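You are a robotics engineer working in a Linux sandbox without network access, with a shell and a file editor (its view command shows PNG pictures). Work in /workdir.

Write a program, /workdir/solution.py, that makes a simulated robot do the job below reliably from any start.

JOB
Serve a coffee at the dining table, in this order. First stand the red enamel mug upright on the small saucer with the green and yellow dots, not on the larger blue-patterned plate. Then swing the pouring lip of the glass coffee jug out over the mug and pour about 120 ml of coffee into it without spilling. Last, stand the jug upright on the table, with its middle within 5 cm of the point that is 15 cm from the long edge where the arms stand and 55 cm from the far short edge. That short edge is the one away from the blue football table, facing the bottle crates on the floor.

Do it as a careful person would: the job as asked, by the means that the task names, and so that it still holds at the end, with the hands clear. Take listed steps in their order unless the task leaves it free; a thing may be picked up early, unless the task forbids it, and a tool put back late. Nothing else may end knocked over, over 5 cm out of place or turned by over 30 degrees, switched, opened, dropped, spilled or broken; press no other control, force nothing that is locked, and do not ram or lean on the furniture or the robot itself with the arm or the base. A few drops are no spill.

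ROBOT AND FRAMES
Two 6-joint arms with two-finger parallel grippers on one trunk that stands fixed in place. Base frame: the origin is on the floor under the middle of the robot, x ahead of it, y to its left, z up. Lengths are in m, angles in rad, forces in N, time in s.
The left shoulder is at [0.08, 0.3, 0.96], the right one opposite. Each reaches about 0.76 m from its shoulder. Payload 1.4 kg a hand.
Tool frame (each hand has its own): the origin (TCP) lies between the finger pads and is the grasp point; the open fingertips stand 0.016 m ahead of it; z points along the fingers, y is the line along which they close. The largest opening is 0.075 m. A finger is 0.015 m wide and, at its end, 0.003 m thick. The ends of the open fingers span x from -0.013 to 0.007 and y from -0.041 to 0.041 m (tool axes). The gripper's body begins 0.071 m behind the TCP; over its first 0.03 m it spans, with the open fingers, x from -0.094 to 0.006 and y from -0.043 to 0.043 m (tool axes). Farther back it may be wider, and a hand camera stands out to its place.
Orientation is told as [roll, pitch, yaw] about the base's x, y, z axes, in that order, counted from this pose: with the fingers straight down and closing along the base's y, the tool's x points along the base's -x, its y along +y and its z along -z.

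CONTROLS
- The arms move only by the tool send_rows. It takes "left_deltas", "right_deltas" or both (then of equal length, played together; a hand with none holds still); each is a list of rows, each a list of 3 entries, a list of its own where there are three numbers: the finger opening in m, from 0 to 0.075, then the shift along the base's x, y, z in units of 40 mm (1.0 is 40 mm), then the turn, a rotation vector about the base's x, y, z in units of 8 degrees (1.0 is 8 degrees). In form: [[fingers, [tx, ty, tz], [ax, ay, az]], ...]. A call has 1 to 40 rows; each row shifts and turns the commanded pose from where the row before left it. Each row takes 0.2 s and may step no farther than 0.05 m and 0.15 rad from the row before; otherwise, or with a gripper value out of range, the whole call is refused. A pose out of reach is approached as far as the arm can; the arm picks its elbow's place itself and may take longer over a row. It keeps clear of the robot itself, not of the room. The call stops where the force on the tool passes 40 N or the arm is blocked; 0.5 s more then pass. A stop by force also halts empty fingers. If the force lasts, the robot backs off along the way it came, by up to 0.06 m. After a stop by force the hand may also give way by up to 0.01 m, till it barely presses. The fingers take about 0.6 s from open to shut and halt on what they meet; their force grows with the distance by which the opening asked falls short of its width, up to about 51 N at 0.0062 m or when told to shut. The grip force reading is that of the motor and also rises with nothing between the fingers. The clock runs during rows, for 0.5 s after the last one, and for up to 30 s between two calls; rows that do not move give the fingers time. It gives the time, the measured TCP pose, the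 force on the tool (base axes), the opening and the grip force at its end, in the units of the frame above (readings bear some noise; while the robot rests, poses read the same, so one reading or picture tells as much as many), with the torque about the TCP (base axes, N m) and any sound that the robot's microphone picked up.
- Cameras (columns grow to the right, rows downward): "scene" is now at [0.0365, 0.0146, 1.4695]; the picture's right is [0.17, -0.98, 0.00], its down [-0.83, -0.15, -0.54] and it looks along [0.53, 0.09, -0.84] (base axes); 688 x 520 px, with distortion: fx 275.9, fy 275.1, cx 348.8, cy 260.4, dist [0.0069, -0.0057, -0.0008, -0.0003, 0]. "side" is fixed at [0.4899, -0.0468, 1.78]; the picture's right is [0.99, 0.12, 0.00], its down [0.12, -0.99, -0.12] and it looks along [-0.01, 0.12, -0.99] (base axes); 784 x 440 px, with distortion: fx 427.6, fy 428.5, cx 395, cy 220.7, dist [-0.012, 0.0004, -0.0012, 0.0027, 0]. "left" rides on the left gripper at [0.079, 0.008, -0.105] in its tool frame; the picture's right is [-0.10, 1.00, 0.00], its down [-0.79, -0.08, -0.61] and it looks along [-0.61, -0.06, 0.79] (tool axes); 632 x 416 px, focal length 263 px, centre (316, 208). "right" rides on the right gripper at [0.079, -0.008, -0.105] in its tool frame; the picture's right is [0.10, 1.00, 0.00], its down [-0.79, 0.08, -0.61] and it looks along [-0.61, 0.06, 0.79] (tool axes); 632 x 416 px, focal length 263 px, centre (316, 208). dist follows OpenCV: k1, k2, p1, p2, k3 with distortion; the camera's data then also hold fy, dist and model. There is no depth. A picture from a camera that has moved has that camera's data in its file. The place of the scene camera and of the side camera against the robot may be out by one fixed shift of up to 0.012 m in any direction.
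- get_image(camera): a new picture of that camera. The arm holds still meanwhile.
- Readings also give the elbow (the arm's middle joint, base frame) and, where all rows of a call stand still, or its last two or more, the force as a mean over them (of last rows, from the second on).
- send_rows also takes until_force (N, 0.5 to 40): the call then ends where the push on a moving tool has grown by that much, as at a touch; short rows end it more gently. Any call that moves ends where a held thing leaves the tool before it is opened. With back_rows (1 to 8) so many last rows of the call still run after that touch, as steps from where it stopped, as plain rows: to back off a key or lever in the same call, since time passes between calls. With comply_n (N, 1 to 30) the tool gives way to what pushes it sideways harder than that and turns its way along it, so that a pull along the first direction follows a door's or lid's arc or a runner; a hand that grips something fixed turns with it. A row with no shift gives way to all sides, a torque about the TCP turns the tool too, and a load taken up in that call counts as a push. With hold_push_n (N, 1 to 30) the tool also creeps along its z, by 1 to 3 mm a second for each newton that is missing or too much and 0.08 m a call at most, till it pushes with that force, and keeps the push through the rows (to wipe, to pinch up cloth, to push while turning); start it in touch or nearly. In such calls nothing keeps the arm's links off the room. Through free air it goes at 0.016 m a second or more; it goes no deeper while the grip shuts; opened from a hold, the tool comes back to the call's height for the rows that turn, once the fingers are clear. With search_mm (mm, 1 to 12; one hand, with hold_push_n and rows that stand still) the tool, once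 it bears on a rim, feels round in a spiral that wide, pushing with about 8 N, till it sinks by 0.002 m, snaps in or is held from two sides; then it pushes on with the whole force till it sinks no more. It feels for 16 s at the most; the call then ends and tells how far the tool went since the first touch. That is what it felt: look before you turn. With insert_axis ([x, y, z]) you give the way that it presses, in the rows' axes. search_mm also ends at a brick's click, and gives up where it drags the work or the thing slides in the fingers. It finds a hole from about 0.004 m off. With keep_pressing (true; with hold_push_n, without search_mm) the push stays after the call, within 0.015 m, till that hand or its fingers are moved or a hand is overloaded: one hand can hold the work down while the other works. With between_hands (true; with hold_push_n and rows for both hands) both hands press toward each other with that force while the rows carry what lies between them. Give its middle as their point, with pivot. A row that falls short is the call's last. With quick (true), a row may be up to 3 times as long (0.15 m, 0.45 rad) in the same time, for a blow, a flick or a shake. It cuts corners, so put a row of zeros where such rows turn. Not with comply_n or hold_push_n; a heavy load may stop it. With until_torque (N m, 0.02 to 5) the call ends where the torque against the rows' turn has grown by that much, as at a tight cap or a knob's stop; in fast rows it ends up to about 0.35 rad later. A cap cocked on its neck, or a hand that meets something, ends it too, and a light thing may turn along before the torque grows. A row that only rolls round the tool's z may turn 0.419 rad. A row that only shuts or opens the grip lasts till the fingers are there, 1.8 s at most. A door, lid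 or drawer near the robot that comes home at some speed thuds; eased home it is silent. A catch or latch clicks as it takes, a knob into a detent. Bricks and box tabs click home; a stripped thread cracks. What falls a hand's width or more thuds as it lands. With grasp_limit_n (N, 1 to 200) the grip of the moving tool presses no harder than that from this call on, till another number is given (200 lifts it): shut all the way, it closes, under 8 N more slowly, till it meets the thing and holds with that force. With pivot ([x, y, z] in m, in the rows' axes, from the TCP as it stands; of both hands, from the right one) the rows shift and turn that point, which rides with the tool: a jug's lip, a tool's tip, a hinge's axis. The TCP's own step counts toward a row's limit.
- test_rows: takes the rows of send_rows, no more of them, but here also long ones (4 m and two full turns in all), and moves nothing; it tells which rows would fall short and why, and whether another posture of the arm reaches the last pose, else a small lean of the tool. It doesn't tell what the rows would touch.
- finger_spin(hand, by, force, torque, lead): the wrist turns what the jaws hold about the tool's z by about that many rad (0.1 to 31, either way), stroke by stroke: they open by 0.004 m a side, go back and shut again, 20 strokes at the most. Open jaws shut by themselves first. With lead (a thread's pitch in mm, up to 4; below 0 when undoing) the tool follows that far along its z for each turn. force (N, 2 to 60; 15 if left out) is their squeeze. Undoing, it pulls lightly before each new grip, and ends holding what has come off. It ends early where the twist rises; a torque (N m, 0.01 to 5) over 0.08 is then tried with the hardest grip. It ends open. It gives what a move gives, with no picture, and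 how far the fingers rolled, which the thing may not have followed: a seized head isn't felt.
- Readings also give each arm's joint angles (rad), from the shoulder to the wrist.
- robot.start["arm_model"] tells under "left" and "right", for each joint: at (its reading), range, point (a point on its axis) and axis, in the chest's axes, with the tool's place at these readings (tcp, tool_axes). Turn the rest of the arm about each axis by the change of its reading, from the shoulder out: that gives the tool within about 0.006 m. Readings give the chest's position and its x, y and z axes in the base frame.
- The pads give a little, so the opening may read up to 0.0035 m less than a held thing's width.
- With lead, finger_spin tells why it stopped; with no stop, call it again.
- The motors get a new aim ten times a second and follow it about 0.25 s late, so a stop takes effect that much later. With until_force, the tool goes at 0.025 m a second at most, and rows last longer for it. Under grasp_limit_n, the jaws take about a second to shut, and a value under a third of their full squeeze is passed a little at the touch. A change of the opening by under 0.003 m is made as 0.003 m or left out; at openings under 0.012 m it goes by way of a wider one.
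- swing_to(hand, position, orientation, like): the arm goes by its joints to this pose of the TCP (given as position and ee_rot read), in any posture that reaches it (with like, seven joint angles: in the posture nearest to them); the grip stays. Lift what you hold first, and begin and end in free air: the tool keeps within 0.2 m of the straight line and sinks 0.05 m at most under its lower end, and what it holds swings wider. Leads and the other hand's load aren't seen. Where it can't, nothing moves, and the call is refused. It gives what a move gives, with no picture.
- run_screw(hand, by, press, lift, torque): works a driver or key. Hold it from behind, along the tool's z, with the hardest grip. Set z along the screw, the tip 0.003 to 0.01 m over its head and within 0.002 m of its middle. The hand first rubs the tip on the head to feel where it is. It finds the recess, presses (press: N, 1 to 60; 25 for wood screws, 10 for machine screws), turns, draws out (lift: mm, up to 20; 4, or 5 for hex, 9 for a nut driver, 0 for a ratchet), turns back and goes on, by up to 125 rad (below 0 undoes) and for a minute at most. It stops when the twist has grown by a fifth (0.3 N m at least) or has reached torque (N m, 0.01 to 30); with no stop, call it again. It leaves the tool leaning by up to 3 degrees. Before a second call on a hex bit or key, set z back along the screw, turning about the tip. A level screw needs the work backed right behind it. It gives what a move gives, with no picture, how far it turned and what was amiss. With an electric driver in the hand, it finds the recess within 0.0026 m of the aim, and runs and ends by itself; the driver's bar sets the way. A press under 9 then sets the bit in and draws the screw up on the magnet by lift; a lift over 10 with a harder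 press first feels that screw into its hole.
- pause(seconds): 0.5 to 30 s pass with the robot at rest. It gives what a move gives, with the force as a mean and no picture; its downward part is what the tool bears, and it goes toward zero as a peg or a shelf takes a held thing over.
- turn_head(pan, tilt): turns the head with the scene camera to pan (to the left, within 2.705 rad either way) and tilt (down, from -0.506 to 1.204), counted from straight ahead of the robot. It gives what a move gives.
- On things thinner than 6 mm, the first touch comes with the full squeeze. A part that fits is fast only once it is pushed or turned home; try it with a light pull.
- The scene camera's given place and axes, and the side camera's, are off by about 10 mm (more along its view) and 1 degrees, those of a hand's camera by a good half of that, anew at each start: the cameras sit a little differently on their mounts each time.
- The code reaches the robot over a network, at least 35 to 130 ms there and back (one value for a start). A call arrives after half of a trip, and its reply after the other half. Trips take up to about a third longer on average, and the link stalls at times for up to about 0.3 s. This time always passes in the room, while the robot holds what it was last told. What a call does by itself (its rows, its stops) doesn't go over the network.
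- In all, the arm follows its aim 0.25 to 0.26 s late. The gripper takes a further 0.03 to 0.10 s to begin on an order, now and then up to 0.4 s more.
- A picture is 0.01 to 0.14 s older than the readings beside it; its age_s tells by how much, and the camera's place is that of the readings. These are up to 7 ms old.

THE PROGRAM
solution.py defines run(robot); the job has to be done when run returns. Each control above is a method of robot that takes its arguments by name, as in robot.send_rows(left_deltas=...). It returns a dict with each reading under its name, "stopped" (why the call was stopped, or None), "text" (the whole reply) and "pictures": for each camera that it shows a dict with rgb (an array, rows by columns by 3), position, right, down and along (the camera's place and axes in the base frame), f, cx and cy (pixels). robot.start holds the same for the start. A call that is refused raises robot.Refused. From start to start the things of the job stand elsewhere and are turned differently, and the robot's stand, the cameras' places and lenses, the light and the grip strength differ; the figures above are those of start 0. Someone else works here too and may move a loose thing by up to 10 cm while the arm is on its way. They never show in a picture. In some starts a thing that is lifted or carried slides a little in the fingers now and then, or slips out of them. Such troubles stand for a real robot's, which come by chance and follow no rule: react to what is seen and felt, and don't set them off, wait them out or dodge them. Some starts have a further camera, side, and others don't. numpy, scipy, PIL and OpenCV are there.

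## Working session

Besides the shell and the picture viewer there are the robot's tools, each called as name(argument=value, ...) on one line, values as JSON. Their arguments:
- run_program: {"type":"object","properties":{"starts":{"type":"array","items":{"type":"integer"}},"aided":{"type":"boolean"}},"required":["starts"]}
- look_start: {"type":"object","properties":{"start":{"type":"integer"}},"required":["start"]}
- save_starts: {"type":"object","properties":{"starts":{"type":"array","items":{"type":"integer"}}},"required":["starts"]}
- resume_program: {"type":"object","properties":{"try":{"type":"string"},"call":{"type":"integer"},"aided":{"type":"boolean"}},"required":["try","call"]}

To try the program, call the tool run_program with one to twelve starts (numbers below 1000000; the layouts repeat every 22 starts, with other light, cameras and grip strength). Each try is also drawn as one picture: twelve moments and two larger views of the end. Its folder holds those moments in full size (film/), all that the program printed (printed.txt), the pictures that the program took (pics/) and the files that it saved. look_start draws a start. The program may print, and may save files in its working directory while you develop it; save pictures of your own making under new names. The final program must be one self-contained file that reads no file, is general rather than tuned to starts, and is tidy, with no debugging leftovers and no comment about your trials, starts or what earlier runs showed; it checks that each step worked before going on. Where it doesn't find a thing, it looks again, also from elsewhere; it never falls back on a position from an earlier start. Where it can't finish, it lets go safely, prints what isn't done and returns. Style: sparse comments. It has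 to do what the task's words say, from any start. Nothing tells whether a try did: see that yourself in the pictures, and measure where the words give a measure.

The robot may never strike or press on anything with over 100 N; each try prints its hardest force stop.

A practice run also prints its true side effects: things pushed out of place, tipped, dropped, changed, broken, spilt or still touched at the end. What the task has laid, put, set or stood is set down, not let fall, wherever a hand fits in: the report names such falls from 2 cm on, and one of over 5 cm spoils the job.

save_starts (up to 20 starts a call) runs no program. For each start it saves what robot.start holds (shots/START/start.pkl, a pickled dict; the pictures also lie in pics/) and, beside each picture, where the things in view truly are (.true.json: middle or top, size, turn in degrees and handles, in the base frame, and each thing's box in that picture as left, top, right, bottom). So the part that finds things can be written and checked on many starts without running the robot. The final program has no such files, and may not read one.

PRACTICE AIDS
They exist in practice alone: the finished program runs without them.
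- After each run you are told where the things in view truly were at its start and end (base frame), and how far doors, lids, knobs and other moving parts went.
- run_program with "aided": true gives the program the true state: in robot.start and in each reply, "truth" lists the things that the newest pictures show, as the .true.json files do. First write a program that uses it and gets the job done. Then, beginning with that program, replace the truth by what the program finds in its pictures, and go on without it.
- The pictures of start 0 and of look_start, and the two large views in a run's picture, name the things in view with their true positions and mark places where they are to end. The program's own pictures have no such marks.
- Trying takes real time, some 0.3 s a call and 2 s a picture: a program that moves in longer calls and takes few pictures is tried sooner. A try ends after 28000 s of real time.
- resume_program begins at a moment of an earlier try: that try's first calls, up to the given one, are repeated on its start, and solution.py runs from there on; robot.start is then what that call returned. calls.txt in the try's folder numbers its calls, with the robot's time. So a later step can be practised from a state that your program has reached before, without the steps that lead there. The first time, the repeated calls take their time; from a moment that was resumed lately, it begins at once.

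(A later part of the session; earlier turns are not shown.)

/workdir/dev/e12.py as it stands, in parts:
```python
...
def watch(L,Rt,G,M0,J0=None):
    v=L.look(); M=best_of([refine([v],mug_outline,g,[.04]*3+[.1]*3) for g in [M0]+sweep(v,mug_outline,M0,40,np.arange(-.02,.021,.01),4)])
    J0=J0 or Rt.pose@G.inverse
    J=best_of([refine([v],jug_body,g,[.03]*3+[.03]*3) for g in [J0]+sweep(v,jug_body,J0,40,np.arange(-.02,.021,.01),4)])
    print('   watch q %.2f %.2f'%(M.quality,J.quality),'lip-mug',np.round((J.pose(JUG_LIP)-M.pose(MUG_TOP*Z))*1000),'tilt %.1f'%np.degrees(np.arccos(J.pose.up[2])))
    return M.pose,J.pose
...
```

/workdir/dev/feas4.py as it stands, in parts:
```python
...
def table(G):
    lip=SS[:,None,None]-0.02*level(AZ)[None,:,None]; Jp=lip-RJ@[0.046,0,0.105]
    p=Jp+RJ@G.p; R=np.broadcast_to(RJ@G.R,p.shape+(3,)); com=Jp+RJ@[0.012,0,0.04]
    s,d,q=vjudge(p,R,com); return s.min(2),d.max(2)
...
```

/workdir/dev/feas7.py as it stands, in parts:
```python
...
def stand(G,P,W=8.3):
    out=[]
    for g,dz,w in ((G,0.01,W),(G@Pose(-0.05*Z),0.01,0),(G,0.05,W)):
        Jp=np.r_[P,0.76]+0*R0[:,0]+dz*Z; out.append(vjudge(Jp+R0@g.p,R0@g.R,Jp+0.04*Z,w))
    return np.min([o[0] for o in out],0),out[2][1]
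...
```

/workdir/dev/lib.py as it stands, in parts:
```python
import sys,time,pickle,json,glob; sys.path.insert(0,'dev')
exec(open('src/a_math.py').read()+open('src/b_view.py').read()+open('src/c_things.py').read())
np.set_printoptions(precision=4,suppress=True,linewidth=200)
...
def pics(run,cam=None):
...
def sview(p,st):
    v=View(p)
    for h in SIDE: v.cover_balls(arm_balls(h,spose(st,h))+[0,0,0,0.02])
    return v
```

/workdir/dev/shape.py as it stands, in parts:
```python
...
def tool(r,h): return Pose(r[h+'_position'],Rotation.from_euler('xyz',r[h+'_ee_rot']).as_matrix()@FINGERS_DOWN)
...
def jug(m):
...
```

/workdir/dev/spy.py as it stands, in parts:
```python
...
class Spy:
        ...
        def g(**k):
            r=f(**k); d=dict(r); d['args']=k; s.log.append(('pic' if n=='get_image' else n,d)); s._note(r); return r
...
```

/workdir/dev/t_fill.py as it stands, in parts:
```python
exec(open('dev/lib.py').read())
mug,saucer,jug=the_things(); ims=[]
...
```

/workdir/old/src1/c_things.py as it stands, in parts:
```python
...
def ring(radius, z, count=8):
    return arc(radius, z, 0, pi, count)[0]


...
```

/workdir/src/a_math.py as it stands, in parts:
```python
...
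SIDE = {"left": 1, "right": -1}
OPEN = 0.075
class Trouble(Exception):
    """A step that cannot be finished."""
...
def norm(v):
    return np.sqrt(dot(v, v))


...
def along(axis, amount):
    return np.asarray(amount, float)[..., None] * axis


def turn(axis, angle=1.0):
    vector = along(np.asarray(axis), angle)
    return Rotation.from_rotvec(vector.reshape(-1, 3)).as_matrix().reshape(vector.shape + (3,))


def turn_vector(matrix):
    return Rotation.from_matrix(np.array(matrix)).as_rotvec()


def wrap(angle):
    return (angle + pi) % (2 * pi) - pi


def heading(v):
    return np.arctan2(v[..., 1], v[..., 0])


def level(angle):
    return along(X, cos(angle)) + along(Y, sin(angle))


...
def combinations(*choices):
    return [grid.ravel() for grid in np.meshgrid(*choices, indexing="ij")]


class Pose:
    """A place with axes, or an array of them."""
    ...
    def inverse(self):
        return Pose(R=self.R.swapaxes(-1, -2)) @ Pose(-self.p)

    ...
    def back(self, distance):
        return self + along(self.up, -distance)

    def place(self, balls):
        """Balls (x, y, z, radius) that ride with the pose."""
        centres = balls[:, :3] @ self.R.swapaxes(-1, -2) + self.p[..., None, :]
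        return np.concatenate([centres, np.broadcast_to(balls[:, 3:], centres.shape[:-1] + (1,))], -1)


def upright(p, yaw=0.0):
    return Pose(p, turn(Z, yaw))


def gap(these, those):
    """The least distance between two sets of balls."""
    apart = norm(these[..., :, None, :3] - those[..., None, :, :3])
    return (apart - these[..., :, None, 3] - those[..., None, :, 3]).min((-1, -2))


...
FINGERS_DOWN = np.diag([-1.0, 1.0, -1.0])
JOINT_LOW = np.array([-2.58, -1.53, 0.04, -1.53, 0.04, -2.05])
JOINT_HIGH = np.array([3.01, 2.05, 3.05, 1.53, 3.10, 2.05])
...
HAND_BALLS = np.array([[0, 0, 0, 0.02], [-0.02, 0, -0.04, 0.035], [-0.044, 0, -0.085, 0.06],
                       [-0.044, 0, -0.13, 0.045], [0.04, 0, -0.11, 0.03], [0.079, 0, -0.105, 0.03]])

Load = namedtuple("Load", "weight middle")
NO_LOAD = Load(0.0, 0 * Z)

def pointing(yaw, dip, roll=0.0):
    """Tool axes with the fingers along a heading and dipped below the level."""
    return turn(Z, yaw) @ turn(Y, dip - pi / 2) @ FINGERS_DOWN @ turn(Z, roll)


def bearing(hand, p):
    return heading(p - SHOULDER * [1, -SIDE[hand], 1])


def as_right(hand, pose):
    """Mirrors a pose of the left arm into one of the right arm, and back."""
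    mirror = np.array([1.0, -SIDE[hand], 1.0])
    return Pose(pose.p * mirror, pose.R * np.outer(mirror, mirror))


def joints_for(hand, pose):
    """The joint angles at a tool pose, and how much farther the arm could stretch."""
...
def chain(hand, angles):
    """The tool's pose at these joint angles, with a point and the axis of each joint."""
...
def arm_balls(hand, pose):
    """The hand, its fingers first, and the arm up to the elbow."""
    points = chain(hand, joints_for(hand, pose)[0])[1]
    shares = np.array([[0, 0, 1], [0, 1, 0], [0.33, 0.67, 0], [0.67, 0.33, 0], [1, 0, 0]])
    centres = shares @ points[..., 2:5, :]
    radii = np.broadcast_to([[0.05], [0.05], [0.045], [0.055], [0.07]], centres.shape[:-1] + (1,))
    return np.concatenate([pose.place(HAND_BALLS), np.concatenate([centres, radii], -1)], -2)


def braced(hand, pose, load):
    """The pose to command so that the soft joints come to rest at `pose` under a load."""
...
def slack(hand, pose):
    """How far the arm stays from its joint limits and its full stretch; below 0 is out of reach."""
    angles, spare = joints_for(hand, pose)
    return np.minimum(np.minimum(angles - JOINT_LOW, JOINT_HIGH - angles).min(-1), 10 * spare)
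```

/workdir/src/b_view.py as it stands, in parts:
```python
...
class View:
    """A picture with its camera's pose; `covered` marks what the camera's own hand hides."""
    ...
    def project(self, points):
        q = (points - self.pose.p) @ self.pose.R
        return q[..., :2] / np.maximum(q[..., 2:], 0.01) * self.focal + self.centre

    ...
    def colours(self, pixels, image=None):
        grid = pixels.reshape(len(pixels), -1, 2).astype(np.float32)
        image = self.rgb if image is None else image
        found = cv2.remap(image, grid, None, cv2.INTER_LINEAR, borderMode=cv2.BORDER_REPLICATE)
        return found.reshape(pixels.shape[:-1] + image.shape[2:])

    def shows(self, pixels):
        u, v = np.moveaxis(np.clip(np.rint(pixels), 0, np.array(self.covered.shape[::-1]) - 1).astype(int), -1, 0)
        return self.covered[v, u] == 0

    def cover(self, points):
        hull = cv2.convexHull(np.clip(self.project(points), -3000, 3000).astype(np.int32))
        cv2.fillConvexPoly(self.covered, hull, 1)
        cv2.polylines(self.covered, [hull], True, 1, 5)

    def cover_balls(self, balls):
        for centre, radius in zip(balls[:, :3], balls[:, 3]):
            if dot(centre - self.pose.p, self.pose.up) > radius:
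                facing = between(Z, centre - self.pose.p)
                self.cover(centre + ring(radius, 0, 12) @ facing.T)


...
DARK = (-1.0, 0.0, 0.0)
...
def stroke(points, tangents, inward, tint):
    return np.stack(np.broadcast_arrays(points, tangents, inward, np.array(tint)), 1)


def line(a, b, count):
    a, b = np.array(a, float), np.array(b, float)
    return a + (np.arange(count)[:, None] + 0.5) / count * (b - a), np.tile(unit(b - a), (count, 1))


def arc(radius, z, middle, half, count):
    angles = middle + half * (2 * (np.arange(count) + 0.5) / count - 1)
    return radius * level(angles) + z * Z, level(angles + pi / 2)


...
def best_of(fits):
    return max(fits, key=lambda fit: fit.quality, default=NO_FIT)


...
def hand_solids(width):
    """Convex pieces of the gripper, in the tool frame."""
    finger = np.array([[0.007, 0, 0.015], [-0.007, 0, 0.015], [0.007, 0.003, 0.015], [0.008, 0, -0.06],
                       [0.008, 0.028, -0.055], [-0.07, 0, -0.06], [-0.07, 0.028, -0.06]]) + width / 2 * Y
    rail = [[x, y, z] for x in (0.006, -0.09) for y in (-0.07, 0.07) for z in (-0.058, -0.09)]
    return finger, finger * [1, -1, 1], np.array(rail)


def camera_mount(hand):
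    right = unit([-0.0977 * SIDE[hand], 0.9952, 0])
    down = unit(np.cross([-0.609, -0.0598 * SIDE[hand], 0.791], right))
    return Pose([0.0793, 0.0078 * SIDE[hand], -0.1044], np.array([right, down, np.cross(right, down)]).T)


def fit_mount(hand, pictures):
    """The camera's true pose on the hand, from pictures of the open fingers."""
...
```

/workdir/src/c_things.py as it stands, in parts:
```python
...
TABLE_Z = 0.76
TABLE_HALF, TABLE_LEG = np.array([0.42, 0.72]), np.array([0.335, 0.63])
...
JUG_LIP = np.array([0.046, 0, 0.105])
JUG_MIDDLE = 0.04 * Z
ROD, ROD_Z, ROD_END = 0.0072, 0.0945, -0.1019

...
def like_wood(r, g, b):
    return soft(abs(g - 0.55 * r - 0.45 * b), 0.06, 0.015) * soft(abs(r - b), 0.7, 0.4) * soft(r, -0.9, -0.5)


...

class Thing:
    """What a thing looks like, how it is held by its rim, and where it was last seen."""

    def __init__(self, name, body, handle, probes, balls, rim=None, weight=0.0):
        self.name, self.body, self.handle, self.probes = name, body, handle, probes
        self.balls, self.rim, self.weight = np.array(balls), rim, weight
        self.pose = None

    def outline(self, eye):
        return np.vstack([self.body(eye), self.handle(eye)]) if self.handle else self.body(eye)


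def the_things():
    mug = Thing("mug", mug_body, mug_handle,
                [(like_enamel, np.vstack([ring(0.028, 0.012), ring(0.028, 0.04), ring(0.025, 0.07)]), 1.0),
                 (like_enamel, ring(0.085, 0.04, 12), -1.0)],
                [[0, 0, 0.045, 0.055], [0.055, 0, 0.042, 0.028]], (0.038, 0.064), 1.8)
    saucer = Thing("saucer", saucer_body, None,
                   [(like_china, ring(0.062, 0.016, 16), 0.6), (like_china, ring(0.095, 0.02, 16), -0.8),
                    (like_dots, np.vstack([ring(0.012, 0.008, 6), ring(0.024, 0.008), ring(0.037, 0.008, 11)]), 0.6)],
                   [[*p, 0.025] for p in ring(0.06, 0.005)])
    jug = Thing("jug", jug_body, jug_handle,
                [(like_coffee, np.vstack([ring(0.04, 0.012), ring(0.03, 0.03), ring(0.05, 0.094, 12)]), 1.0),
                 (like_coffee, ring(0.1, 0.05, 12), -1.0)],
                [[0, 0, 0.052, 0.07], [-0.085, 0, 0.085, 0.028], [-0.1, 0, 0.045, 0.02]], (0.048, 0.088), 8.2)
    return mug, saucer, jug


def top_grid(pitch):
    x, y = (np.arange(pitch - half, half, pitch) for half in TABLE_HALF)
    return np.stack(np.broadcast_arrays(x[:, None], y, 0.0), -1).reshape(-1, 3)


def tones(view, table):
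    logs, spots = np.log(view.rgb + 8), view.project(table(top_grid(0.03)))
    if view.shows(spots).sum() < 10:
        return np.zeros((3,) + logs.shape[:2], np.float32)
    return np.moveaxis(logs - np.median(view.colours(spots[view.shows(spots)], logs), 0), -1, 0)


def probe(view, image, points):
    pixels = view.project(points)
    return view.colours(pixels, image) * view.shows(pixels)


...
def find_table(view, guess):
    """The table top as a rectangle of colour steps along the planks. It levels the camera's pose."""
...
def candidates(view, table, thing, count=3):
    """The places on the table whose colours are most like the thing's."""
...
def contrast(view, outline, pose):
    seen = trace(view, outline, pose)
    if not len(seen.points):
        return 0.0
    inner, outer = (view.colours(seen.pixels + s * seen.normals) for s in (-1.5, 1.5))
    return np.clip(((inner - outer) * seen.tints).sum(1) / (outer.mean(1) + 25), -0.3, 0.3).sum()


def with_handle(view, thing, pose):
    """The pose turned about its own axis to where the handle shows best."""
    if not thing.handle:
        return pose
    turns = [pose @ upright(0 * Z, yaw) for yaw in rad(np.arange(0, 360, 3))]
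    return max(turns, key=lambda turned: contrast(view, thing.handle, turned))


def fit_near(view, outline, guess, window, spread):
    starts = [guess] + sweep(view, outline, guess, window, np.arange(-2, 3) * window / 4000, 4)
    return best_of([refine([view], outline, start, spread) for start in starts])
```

```bash
cd /workdir && python3 - <<'E'
s=open('src/c_things.py').read()
a=s.index('class Thing:'); b=s.index('def top_grid')
s=s[:a]+'''class Thing:
    """What a thing looks like, the balls that hold it (body first), and where it was last seen."""
    handle = pose = None

    def outline(self, eye):
        return np.vstack([self.body(eye), self.handle(eye)]) if self.handle else self.body(eye)


class Mug(Thing):
    name, body, handle = "mug", staticmethod(mug_body), staticmethod(mug_handle)
    weight, pinch, lift = 1.8, (0.038, 0.064), 0.045
    balls = np.array([[0, 0, 0.025, 0.045], [0, 0, 0.058, 0.045], [0.055, 0, 0.042, 0.028]])
    probes = [(like_enamel, np.vstack([ring(0.028, 0.012), ring(0.028, 0.04), ring(0.025, 0.07)]), 1.0),
              (like_enamel, ring(0.085, 0.04, 12), -1.0)]


class Saucer(Thing):
    name, body = "saucer", staticmethod(saucer_body)
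    balls = np.array([[*point, 0.025] for point in ring(0.058, 0.005, 10)])
    probes = [(like_china, ring(0.062, 0.016, 16), 0.6), (like_china, ring(0.095, 0.02, 16), -0.8),
              (like_dots, np.vstack([ring(0.012, 0.008, 6), ring(0.024, 0.008), ring(0.037, 0.008, 11)]), 0.6)]


class Jug(Thing):
    name, body, handle = "jug", staticmethod(jug_body), staticmethod(jug_handle)
    weight, pinch, lift = 8.2, (0.048, 0.088), 0.015
    balls = np.array([[0, 0, 0.04, 0.058], [0, 0, 0.075, 0.058], [-0.085, 0, 0.088, 0.026], [-0.1, 0, 0.045, 0.02]])
    probes = [(like_coffee, np.vstack([ring(0.04, 0.012), ring(0.03, 0.03), ring(0.05, 0.094, 12)]), 1.0),
              (like_coffee, ring(0.1, 0.05, 12), -1.0)]


'''+s[b:]
s=s.replace("JUG_MIDDLE = 0.04 * Z\n","SEAT, MIDDLE = 0.008 * Z, 0.04 * Z\n")
s+='''

def coffee_in_jug(view, pose):
    """The height of the coffee, from the far edge of its surface."""
    def surface(z):
        radius = np.interp(z, [0.01, 0.04, 0.05, 0.086], [0.0488, 0.0559, 0.0555, 0.047])
        return lambda eye: stroke(*arc(radius, z, heading(eye) + pi, 1.1, 30), -Z, DARK)

    heights = np.arange(0.02, 0.075, 0.0005)
    steps = np.array([contrast(view, surface(z), pose) for z in heights])
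    return np.average(heights, weights=(steps - 0.7 * steps.max()).clip(1e-9))
'''
open('src/c_things.py','w').write(s)
s=open('dev/lib.py').read()+"\ndef the_things(): return Mug(),Saucer(),Jug()\n"
open('dev/lib.py','w').write(s)
E
cat > src/e_plan.py <<'E'

# ---------------------------------------------------------------- planning
# An ease is 1 well within reach and clear of everything, and below 0 where a pose cannot be had.

HEAD_POLE = np.array([[0, 0, z, 0.07] for z in np.arange(0.9, 1.6, 0.1)])
HOPELESS = 50
PROGRESS = np.linspace(0, 1, 11)
STAND_OFF = 0.085
READY_TILT = rad(25)


def strain(ease):
    return 4 * (1 - np.clip(ease, -1, 1)) ** 2 + HOPELESS * (ease < 0)


class Room:
    """The space left by the table, the job's things, the arms, and all else on the table that is not wood."""

    def __init__(self, rig, table, view, things):
        self.rig, self.table, self.things = rig, table, things
        for thing in things:
            view.cover_balls(thing.pose.place(thing.balls) + [0, 0, 0, 0.008])
        foreign = np.float32(cv2.blur(like_wood(*tones(view, table)), (3, 3)) < 0.4)
        foreign = cv2.morphologyEx(foreign, cv2.MORPH_OPEN, np.ones((5, 5)))
        self.corner = np.r_[-TABLE_HALF - 0.1, 0]
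        cells = self.corner + 0.01 * np.moveaxis(np.indices((105, 165, 30)), 0, -1)
        solid = (probe(view, foreign, table(cells)) > 0.5) & (abs(cells) < [*TABLE_HALF - 0.03, 0.16]).all(-1)
        self.distances = 0.01 * distance_transform_edt(~np.logical_and.accumulate(solid, 2))

    def clearance(self, balls, skip=(), extra=HEAD_POLE):
        cells = np.moveaxis(self.table.inverse(balls[..., :3]) - self.corner, -1, 0) / 0.01
        clutter = map_coordinates(self.distances, cells, order=1, mode="nearest") - balls[..., 3]
        known = [thing.pose.place(thing.balls) for thing in self.things if thing not in skip]
        return np.minimum(clutter.min(-1), gap(balls, np.vstack([*known, extra])))

    def arm_clearance(self, arm, poses, skip=()):
        balls, other = arm_balls(arm.hand, poses), self.rig.other(arm)
        local = self.table.inverse(balls[..., :3])
        outside = np.concatenate([abs(local[..., :2]) - TABLE_HALF, local[..., 2:]], -1).clip(0)
        robot = np.vstack([HEAD_POLE, arm_balls(other.hand, other.pose)])
        return np.minimum((norm(outside) - balls[..., 3]).min(-1), self.clearance(balls, skip, robot))

    def ease(self, arm, poses, skip=(), load=NO_LOAD):
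        reach = np.minimum(slack(arm.hand, poses), slack(arm.hand, braced(arm.hand, poses, load)))
        return np.minimum(reach / 0.2, self.arm_clearance(arm, poses, skip) / 0.03)

    def elbow_room(self, thing, poses, skip=()):
        """How far a thing stays from all others and from the table's edges."""
        inside = (TABLE_HALF - abs(self.table.inverse(poses.p)[..., :2])).min(-1) - 0.04
        return np.minimum(self.clearance(poses.place(thing.balls), (thing, *skip)), inside)

    def squeeze(self, thing, routes, skip=()):
        """The cost of routes that pass nearer to something than they begin and end."""
        room = self.elbow_room(thing, routes, skip)
        wanted = np.minimum(np.minimum(room[..., :1], room[..., -1:]), 0.03)
        return 150 * (wanted - room).clip(0).max(-1)


def free_way(room, arm, goal):
    """Poses along a swing of the joints, bent as little as keeps the arm clear."""
    first, last = (joints_for(arm.hand, pose)[0] for pose in (arm.aim, goal))
    t = np.linspace(0, 1, 21)[:, None]
    bends = np.stack(combinations((0, -0.25, -0.5, 0.25), (0, -0.12, -0.25, -0.5, -0.8), (0, -0.2, 0.3, 0.6),
                                  (0, 0.4), [0], [0]), 1)
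    angles = first + t * (last - first) + sin(pi * t) * bends[:, None]
    poses = chain(arm.hand, angles)[0]
    clear = room.arm_clearance(arm, poses)
    gone = np.pad(norm(np.diff(poses.p, axis=1)).cumsum(1), ((0, 0), (1, 0)))
    wanted = np.minimum(np.minimum(clear[:, :1] + 0.3 * gone, clear[:, -1:] + 0.3 * (gone[:, -1:] - gone)), 0.05)
    limits = np.minimum(angles - np.maximum(JOINT_LOW, [-3, -3, 0.35, -3, -3, -3]), JOINT_HIGH - angles).min(-1)
    cost = 100 * (wanted - clear).clip(0).max(1) + norm(bends) + HOPELESS * (limits[:, 1:-1].min(1) < 0)
    return [*poses[cost.argmin(), 1:-1], goal]


def routes_from(start, places, turns, bows):
    """Routes of an upright thing, each bowed out of the straight line."""
    line_to = start.p + PROGRESS[:, None] * (places - start.p)[..., None, :]
    return upright(line_to + sin(pi * PROGRESS)[:, None] * bows[:, None], start.yaw + np.outer(turns, PROGRESS))


def bowed_routes(room, thing, places, turns, costs, skip=()):
    """The cheapest routes of a thing to any of these places and turns."""
    i, bow = combinations(np.arange(len(turns)), (0, -0.04, -0.08, 0.04))
    routes = routes_from(thing.pose, (places + 0 * level(turns))[i], turns[i], along(room.table.R[:, 0], bow))
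    costs = costs[i] + 8 * abs(bow) + room.squeeze(thing, routes + thing.lift * Z, skip)
    best = np.argsort(costs)[:24]
    return routes[best], costs[best]


Stroke = namedtuple("Stroke", "cost arm grip route whole")


def plan_stroke(room, thing, routes, costs):
    """The pinch on the rim that takes a thing farthest along one of its routes."""
    side, dip, angle = combinations((-1, 1), rad([42, 50, 58, 68]), rad(np.arange(0, 360, 10)))
    grips = Pose(thing.pinch[0] * level(angle + side * pi / 2) + thing.pinch[1] * Z, pointing(angle, dip))
    short = np.where(PROGRESS < 1, 1.5 + 5 * (1 - PROGRESS) + HOPELESS * (room.elbow_room(thing, routes) < 0.015), 0)
    short[:, 0] = HOPELESS
    strokes = []
    for arm in room.rig.arms:
        tools = thing.pose @ grips
        first = np.min([room.ease(arm, tools, [thing]), room.ease(arm, tools.back(STAND_OFF), [thing]),
                        gap(grips.place(HAND_BALLS), thing.balls[2:]) / 0.012], 0)
        fit = np.argsort(strain(first))[:70]
        held = grips[fit][:, None]
        ease = room.ease(arm, routes[:, None] @ held + thing.lift / 2 * Z, [thing], Load(thing.weight, held.inverse(MIDDLE)))
        ease = np.minimum(np.minimum.accumulate(ease, -1), first[fit, None])
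        cost = (costs[:, None] + short)[:, None] + strain(ease) + 3 * (dip[fit, None] - rad(54)) ** 2
        route, grip, end = np.unravel_index(cost.argmin(), cost.shape)
        strokes.append(Stroke(cost.min(), arm, held[grip, 0], routes[route, :end + 1], PROGRESS[end] == 1))
    best = min(strokes, key=lambda stroke: stroke.cost)
    if best.cost >= HOPELESS:
        raise Trouble(f"no hand can move the {thing.name} by its rim")
    return best


def plan_watch(room, arm, target, wanted, busy, blockers, lowest, facing=None):
    """A pose from which this hand's camera sees the wanted points, clear of the busy balls; and its cost."""
    yaw, elevation, distance, aside, roll = combinations(
        bearing(arm.hand, target) + rad(np.arange(-90, 91, 10)), lowest + rad([0, 6, 12]), (0.25, 0.3, 0.35, 0.41),
        (-0.45, 0, 0.45), rad([-75, -50, -25, 0, 25, 50, 75]))
    sight = Pose(target, pointing(yaw, elevation, roll)).back(distance)
    poses = sight @ Pose(R=turn(X, aside) @ turn(Y, rad(15))) @ Pose(-arm.mount.p)
    cost = 5 * (distance - 0.25) + 0.6 * abs(aside) + 0.3 * abs(roll) + (elevation - lowest)
    if facing is not None:
        cost += 4 * (abs(wrap(yaw - facing)) - rad(55)).clip(0) ** 2 + HOPELESS * (abs(wrap(yaw - facing)) > rad(95))
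    cost += strain(np.minimum(slack(arm.hand, poses) / 0.15, room.clearance(arm_balls(arm.hand, poses)) / 0.04))
    keep = np.argsort(cost)[:800]
    poses, sight, cost = poses[keep], sight[keep], cost[keep]
    cost += strain((gap(arm_balls(arm.hand, poses), busy) - 0.015) / 0.045)
    cost += 6 * (1 - arm.lens.shows(arm.lens.project(poses.inverse[:, None](wanted))).mean(1))
    cost += 60 * (-gap(sight.place(np.outer(np.arange(0.03, 0.2, 0.03), [0, 0, 1, 0.15])), blockers)).clip(0)
    return poses[cost.argmin()], cost.min()


def handle_grip(hand, dip):
    """Fingers above and below the handle's top bar, from the side that faces the robot."""
    axes = turn(X, dip) @ pointing(-pi / 2, 0, -pi / 2) @ turn(Y, rad(-27))
    return as_right(hand, Pose([-0.081, 0, ROD_Z], axes).back(-0.005))


def pouring(rim, azimuth, tilt):
    """The jug's pose with its lip over the mug, as low as its belly allows."""
    height = np.interp(tilt, rad([25, 40, 48, 55, 65, 75]), [0.125, 0.078, 0.063, 0.055, 0.046, 0.041])
    return Pose(rim + along(Z, height) - 0.008 * level(azimuth), turn(Z, azimuth) @ turn(Y, tilt)) @ Pose(-JUG_LIP)


def pour_costs(room, arm, jug, rim, grip, azimuths):
    """The arm stalls where it has to rest with too much sag, so that counts as well."""
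    tools = pouring(rim, azimuths[:, None], np.r_[READY_TILT, rad([40, 55, 68, 78])]) @ grip
    load = Load(jug.weight, grip.inverse(MIDDLE))
    sag = norm(braced(arm.hand, tools, load).p - tools.p)[:, :3].max(1)
    return strain(np.minimum(room.ease(arm, tools, [jug], load).min(1), (0.073 - sag) / 0.014))


def watch_pour(room, arm, jug, rim, grip, azimuth):
    jugs = pouring(rim, azimuth, np.r_[READY_TILT, rad([45, 60, 76])])
    hands = arm_balls(arm.hand, jugs @ grip)
    busy = np.concatenate([hands, jugs.place(jug.balls)], 1).reshape(-1, 4)
    wanted = np.vstack([rim + ring(0.05, 0, 12), jugs[1](ring(0.05, 0.094)), jugs[1](ring(0.05, 0.02))])
    return plan_watch(room, room.rig.other(arm), rim, wanted, busy, hands[1], rad(47), azimuth + pi)


Pour = namedtuple("Pour", "cost arm grip azimuth")


def plan_pour(room, jug, rim):
    """Which hand pours, with which grip and toward where, so that the other can watch."""
    options = []
    for arm in room.rig.arms:
        azimuths = -SIDE[arm.hand] * rad(np.arange(0, 150, 6))
        for dip in rad([0, 8, 16]):
            grip = handle_grip(arm.hand, dip)
            costs = pour_costs(room, arm, jug, rim, grip, azimuths) + 2.5 * (arm.hand == "left") - dip
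            options += [Pour(cost, arm, grip, azimuth) for cost, azimuth in zip(costs, azimuths) if cost < HOPELESS]
    best = Pour(HOPELESS, None, None, None)
    for option in sorted(options, key=lambda option: option.cost)[:24]:
        if option.cost + 1 < best.cost:
            cost = option.cost + watch_pour(room, option.arm, jug, rim, option.grip, option.azimuth)[1]
            best = option._replace(cost=cost) if cost < best.cost else best
    if not best.arm:
        raise Trouble("neither hand can pour where the mug stands")
    return best


def stand_costs(room, arm, jug, grip, stands):
    """The cost of taking the jug up, or setting it down, by its handle at these poses."""
    tools, load = stands @ grip, Load(jug.weight, grip.inverse(MIDDLE))
    return strain(np.min([room.ease(arm, tools.back(STAND_OFF), [jug]), room.ease(arm, tools, [jug], load),
                          room.ease(arm, tools + 0.08 * Z, [jug], load)], 0))


def free_stands(room, jug, place):
    """Poses for the jug at and around a place, and how cramped each one is."""
    x, y, yaw = combinations(np.arange(-4, 5) * 0.03, np.arange(-8, 9) * 0.04, rad(np.arange(-180, 180, 10)))
    stands = upright(place + np.c_[x, y, 0 * x] @ room.table.R.T, yaw)
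    spare = room.elbow_room(jug, stands)
    return stands[spare > 0.005], 60 * (0.035 - spare[spare > 0.005]).clip(0)


def plan_carry(room, arm, jug, grip, stand, ready):
    """The jug's poses from over its stand to where it is ready to pour, and their cost."""
    rise, bow, hop = combinations((0.05, 0.09, 0.13), (0, -0.05, 0.05), (0, 0.04))
    routes = routes_from(stand, ready.p, wrap(ready.yaw - stand.yaw) + 0 * bow, along(room.table.R[:, 0], bow) + along(Z, hop))
    routes = (routes + along(Z, np.outer(rise, 1 - PROGRESS))) @ Pose(R=turn(Y, ready.tilt * PROGRESS ** 3))
    ease = room.ease(arm, routes @ grip, [jug], Load(jug.weight, grip.inverse(MIDDLE))).min(1)
    cost = strain(ease) + room.squeeze(jug, routes) + 6 * (rise + abs(bow) + hop)
    return routes[cost.argmin()], cost.min()
E
cat > src/d_rig.py <<'E'

# ---------------------------------------------------------------- the robot

def step(a, b):
    return b.p - a.p, turn_vector(b.R @ a.R.T)


def stepped(pose, shift, twist):
    return Pose(pose.p + shift, turn(twist) @ pose.R)


def eased(knots, speed, spin, most):
    """Poses 0.2 s apart along straight legs, easing in and out; speed in m/s, spin in rad/s."""
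    legs = [step(a, b) for a, b in zip(knots, knots[1:])]
    times = np.cumsum([0] + [max(norm(shift) / speed, norm(twist) / spin, 1e-3) for shift, twist in legs])
    ramp = min(3, int(times[-1] / 0.4))
    count = min(int(np.ceil(times[-1] / 0.2)) + ramp, most)
    pace = np.minimum(np.minimum(np.arange(1, count + 1), np.arange(count, 0, -1)), ramp + 1)
    path = []
    for t in times[-1] * np.cumsum(pace) / pace.sum():
        i = min(np.searchsorted(times, t), len(legs)) - 1
        part = (t - times[i]) / (times[i + 1] - times[i])
        path.append(stepped(knots[i], part * legs[i][0], part * legs[i][1]))
    return path


class Arm:
    """One arm. It keeps track of the commanded pose, which leads the measured one under a load."""

    def __init__(self, rig, hand):
        self.rig, self.hand = rig, hand
        self.opening, self.load = OPEN, NO_LOAD
        self.command = self.aim = self.pose
        self.mount, self.lens = camera_mount(hand), None

    @property
    def pose(self):
        rolled = Rotation.from_euler("xyz", self.rig.state[self.hand + "_ee_rot"]).as_matrix()
        return Pose(self.rig.state[self.hand + "_position"], rolled @ FINGERS_DOWN)

    @property
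    def width(self):
        return self.rig.state[self.hand + "_width"]

    def send(self, commands):
        """Play commanded poses, one a row."""
        rows = []
        for command in commands:
            shift, twist = step(self.command, command)
            parts = int(max(norm(shift) / 0.049, norm(twist) / 0.148)) + 1
            rows += [[self.opening, (shift / parts / 0.04).tolist(), (twist / parts / rad(8)).tolist()]] * parts
            self.command = command
        for i in range(0, len(rows), 40):
            reply = self.rig.call("send_rows", **{self.hand + "_deltas": rows[i:i + 40]})
            if reply["stopped"]:
                self.command = self.aim = self.pose
                raise Trouble(f"the {self.hand} arm stopped: {reply['stopped']}")
            if any("out of reach" in key for key in reply):
                self.aim = self.pose
                self.command = braced(self.hand, self.aim, self.load)
                return

    def course(self, poses, speed, spin, most=80):
        path = eased([self.aim, *poses], speed, spin, most)
        self.aim = path[-1]
        return [braced(self.hand, pose, self.load) for pose in path]

    def shift_load(self, load, rows):
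        """Commands that take a load up, or hand it over to the table, without moving the tool."""
        middle = (load if load.weight else self.load).middle
        weights, self.load = np.linspace(self.load.weight, load.weight, rows + 1)[1:], load
        return [braced(self.hand, self.aim, Load(weight, middle)) for weight in weights]

    def move(self, *poses, speed=0.22, spin=0.7):
        commands = self.course(poses, speed, spin)
        self.send(commands + commands[-1:])

    def nudge(self, pose):
        """Move by what the measured pose lacks of `pose`."""
        self.move(stepped(self.aim, *step(self.pose, pose)), speed=0.05, spin=0.25)

    def settle(self, pose, within=0.0015):
        """Work off what friction leaves of a move."""
        for _ in range(3):
            shift, twist = step(self.pose, pose)
            if norm(shift) > within or norm(twist) > 8 * within:
                self.nudge(pose)

    def grip(self, opening):
        self.opening = opening
        self.send([self.command] * 4)

    def calibrate(self, pictures):
        """Find the camera on the hand, and what it can see past the open fingers."""
        fit = fit_mount(self.hand, pictures)
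        if fit.quality > 0.3:
            self.mount = fit.pose
        self.lens = View(pictures[-1])
        self.lens.pose = self.mount
        for solid in hand_solids(OPEN):
            self.lens.cover(solid)

    def look(self):
        view = View(self.rig.picture(self.hand))
        view.hand = view.pose @ camera_mount(self.hand).inverse
        view.pose = view.hand @ self.mount
        for solid in hand_solids(self.width):
            view.cover(view.hand(solid))
        return view


class Rig:
    def __init__(self, robot):
        self.robot, self.state = robot, dict(robot.start)
        self.arms = [Arm(self, hand) for hand in SIDE]
        self.head_mount = Pose()

    def other(self, arm):
        return self.arms[arm is self.arms[0]]

    def call(self, control, **arguments):
        try:
            reply = getattr(self.robot, control)(**arguments)
        except self.robot.Refused as refusal:
            raise Trouble(f"{control} was refused: {refusal}") from refusal
        self.state.update(reply)
        return reply

    def picture(self, camera):
        return self.robot.get_image(camera=camera)["pictures"][camera]

    def look(self, pan, tilt=0.85):
        if norm(np.subtract(self.state["head pan, tilt"], [pan, tilt])) > 0.02:
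            self.call("turn_head", pan=float(pan), tilt=tilt)
        view = View(self.picture("scene"))
        view.pose = view.pose @ self.head_mount
        for arm in self.arms:
            view.cover_balls(arm_balls(arm.hand, arm.pose) + [0, 0, 0, 0.015])
        return view
E
cat > dev/t_plan.py <<'E'
exec(open('dev/lib.py').read()); exec(open('src/d_rig.py').read()+open('src/e_plan.py').read())
class Fake:
    def __init__(s,st): s.start=st
def setup(r):
    P=pics(r,'scene'); c,p,st,_=P[0]; rig=Rig(Fake(st)); s=r.split('start')[1]
    for a in rig.arms: a.calibrate([pickle.load(open(f'shots/{s}/start.pkl','rb'))['pictures'][a.hand]])
    v=sview(p,st); table=find_table(v,upright([0.85,-0.1,TABLE_Z])).pose; things=the_things()
    for th in things:
        C=candidates(v,table,th); g=best_of([fit_near(v,th.body,c.pose,12,[.01,.01,.002,.01,.01,.01]) for c in C if c.quality>.7*C[0].quality])
        h=with_handle(v,th,g.pose); th.pose=upright([*h.p[:2],TABLE_Z],h.yaw)
    return rig,Room(rig,table,v,things),things,v
if __name__=='__main__' and len(sys.argv)>1 and sys.argv[1]=='map':
  ims=[]
  for r in sorted(glob.glob('runs/006_*'))[:8]:
    rig,room,things,v=setup(r)
    cells=room.corner+0.005*np.moveaxis(np.indices((210,330,1)),0,-1)[:,:,0]
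    flat=v.colours(v.project(room.table(cells))).astype('u1')[::-1,::-1,::-1]
    h=(room.distances==0).sum(2)[::-1,::-1]; hm=cv2.resize(cv2.applyColorMap((h*15).astype('u1'),cv2.COLORMAP_JET),(330,210),interpolation=0)
    ims.append(np.hstack([flat,hm]))
  cv2.imwrite('v/a.png',np.vstack([np.hstack(ims[i:i+2]) for i in range(0,8,2)]))
E
python3 dev/t_plan.py map
```

```text
(no output)
```

View /workdir/v/a.png

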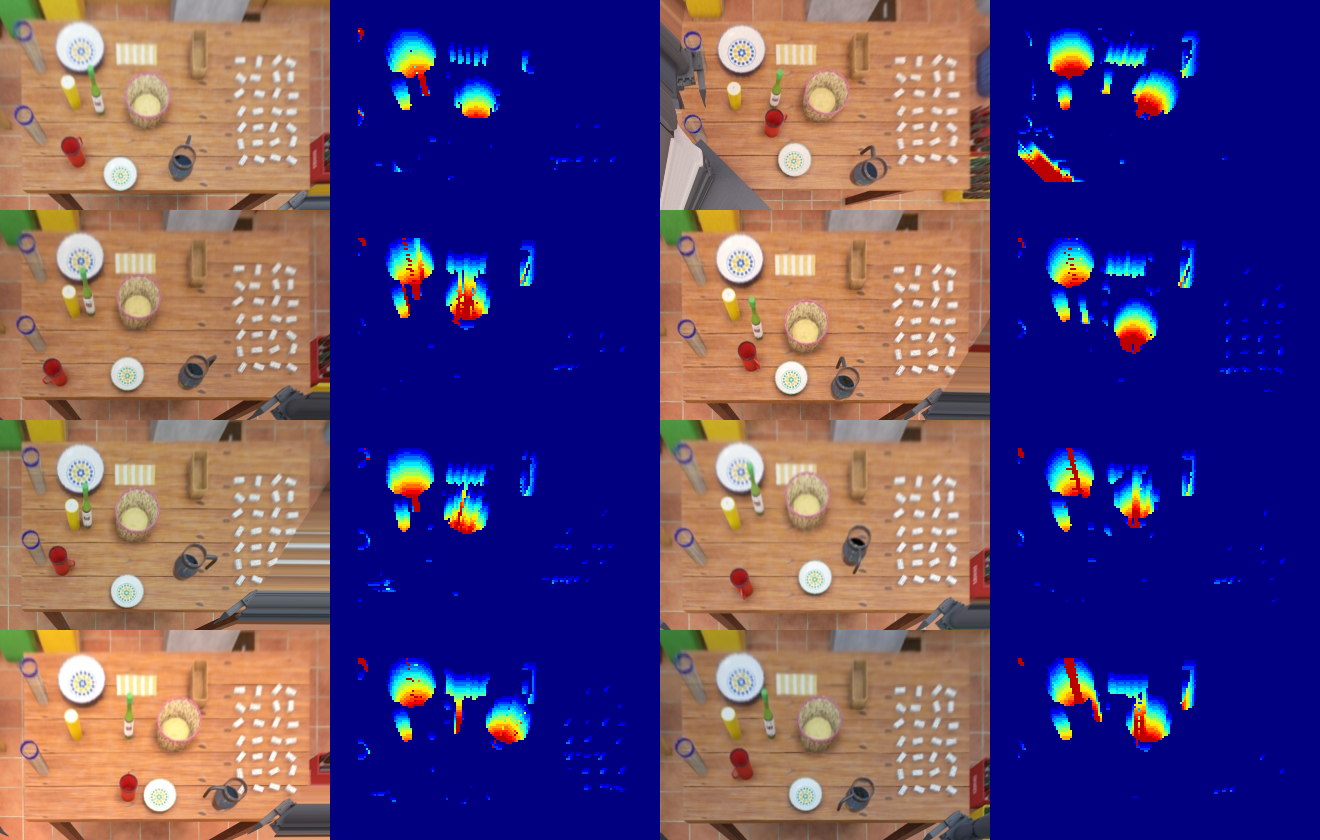

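```bash
cd /workdir && python3 - <<'E'
s=open('src/a_math.py').read()
s=s.replace('''    """The hand, its fingers first, and the arm up to the elbow."""
    points = chain(hand, joints_for(hand, pose)[0])[1]
    shares = np.array([[0, 0, 1], [0, 1, 0], [0.33, 0.67, 0], [0.67, 0.33, 0], [1, 0, 0]])
    centres = shares @ points[..., 2:5, :]
    radii = np.broadcast_to([[0.05], [0.05], [0.045], [0.055], [0.07]], centres.shape[:-1] + (1,))
    return np.concatenate([pose.place(HAND_BALLS), np.concatenate([centres, radii], -1)], -2)
''','''    points = chain(hand, joints_for(hand, pose)[0])[1][..., 1:5, :]
    centres = (1 - abs(ARM_BALLS[:, :1] - np.arange(4))).clip(0) @ points
    radii = np.broadcast_to(ARM_BALLS[:, 1:], centres.shape[:-1] + (1,))
    return np.concatenate([pose.place(HAND_BALLS), np.concatenate([centres, radii], -1)], -2)
''')
s=s.replace('''
Load = namedtuple''','''# Place along the links (0 shoulder, 1 elbow, 2 and 3 wrist joints) and radius.
ARM_BALLS = np.array([[3, 0.05], [2, 0.05], [1.67, 0.045], [1.33, 0.055], [1, 0.07], [0.65, 0.055], [0.3, 0.055]])

Load = namedtuple''')
open('src/a_math.py','w').write(s)
E
cat > dev/t_mask.py <<'E'
exec(open('dev/t_plan.py').read().split("if __name__")[0])
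ims=[]
for r in ('10','11','17','19','20','4'):
    rig,room,things,v=setup('runs/006_start'+r); R,G,B=tones(v,room.table)
    cells=room.corner+0.003*np.moveaxis(np.indices((250,550,1)),0,-1)[:,:,0]; px=v.project(room.table(cells))
    hue=G-.55*R-.45*B
    f=lambda im:v.colours(px,np.float32(im))[::-1,::-1]
    a=np.dstack([f(128+hue*1000),f(128+(R-B)*200),f(128+G*150)]).clip(0,255).astype('u1')
    ims.append(np.hstack([a[...,0],a[...,1],a[...,2]]))
cv2.imwrite('v/a.png',np.vstack(ims))
E
python3 dev/t_mask.py
```

```text
(no output)
```

View /workdir/v/a.png

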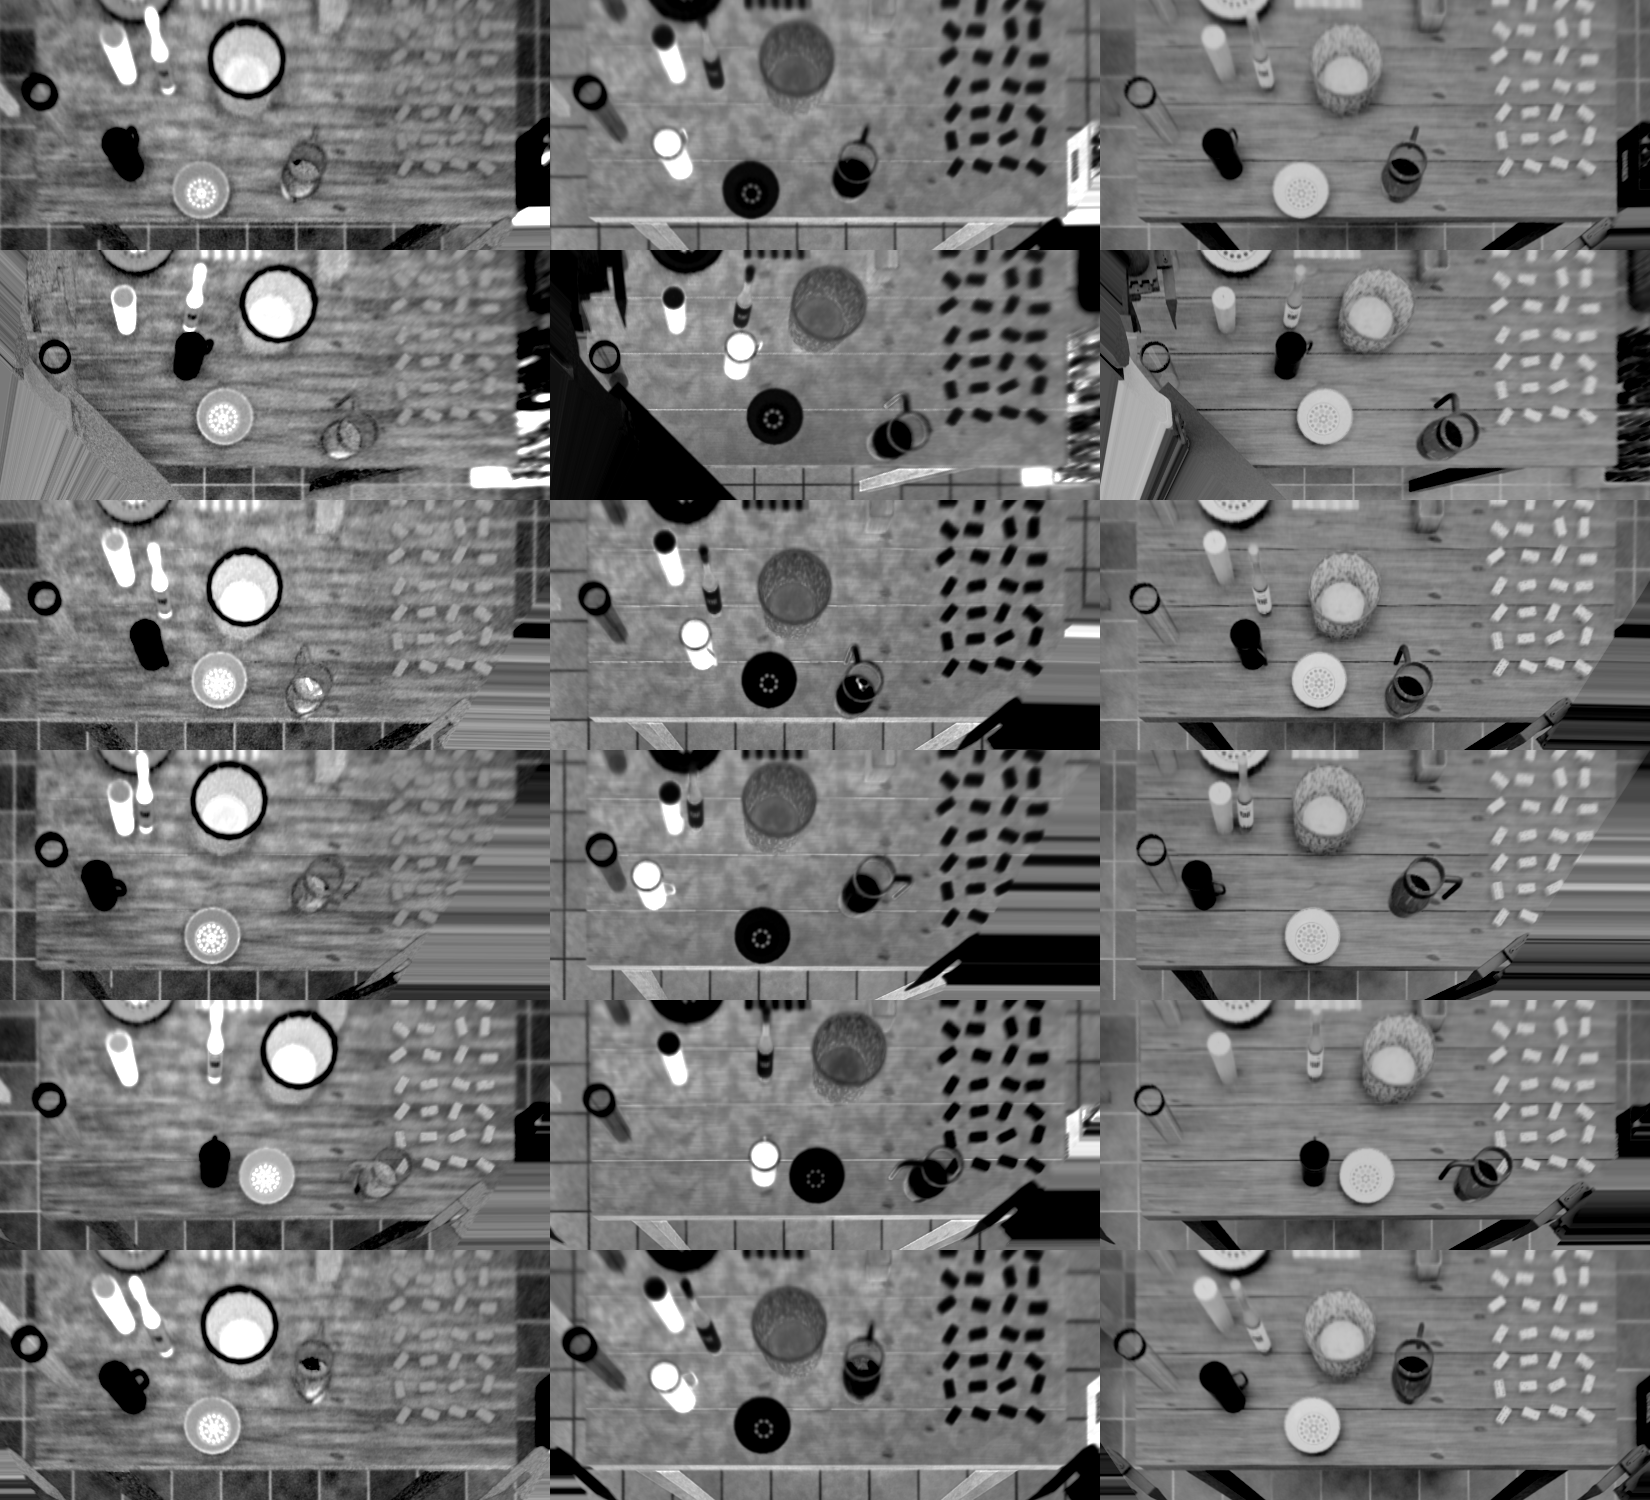

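```bash
cd /workdir && python3 - <<'E'
s=open('src/e_plan.py').read()
s=s.replace('''        foreign = np.float32(cv2.blur(like_wood(*tones(view, table)), (3, 3)) < 0.4)
        foreign = cv2.morphologyEx(foreign, cv2.MORPH_OPEN, np.ones((5, 5)))
''','''        r, g, b = tones(view, table)
        foreign = np.float32(cv2.blur(np.hypot((g - 0.55 * r - 0.45 * b) / 0.08, (r - b) / 0.22), (3, 3)) > 1)
        foreign = cv2.morphologyEx(foreign, cv2.MORPH_OPEN, np.ones((3, 3)))
''')
open('src/e_plan.py','w').write(s)
s=open('dev/t_plan.py').read().replace("sorted(glob.glob('runs/006_*'))[:8]","sorted(glob.glob('runs/006_*'))").replace("range(0,8,2)","range(0,12,2)")
open('dev/t_plan.py','w').write(s)
E
python3 dev/t_plan.py map
```

```text
(no output)
```

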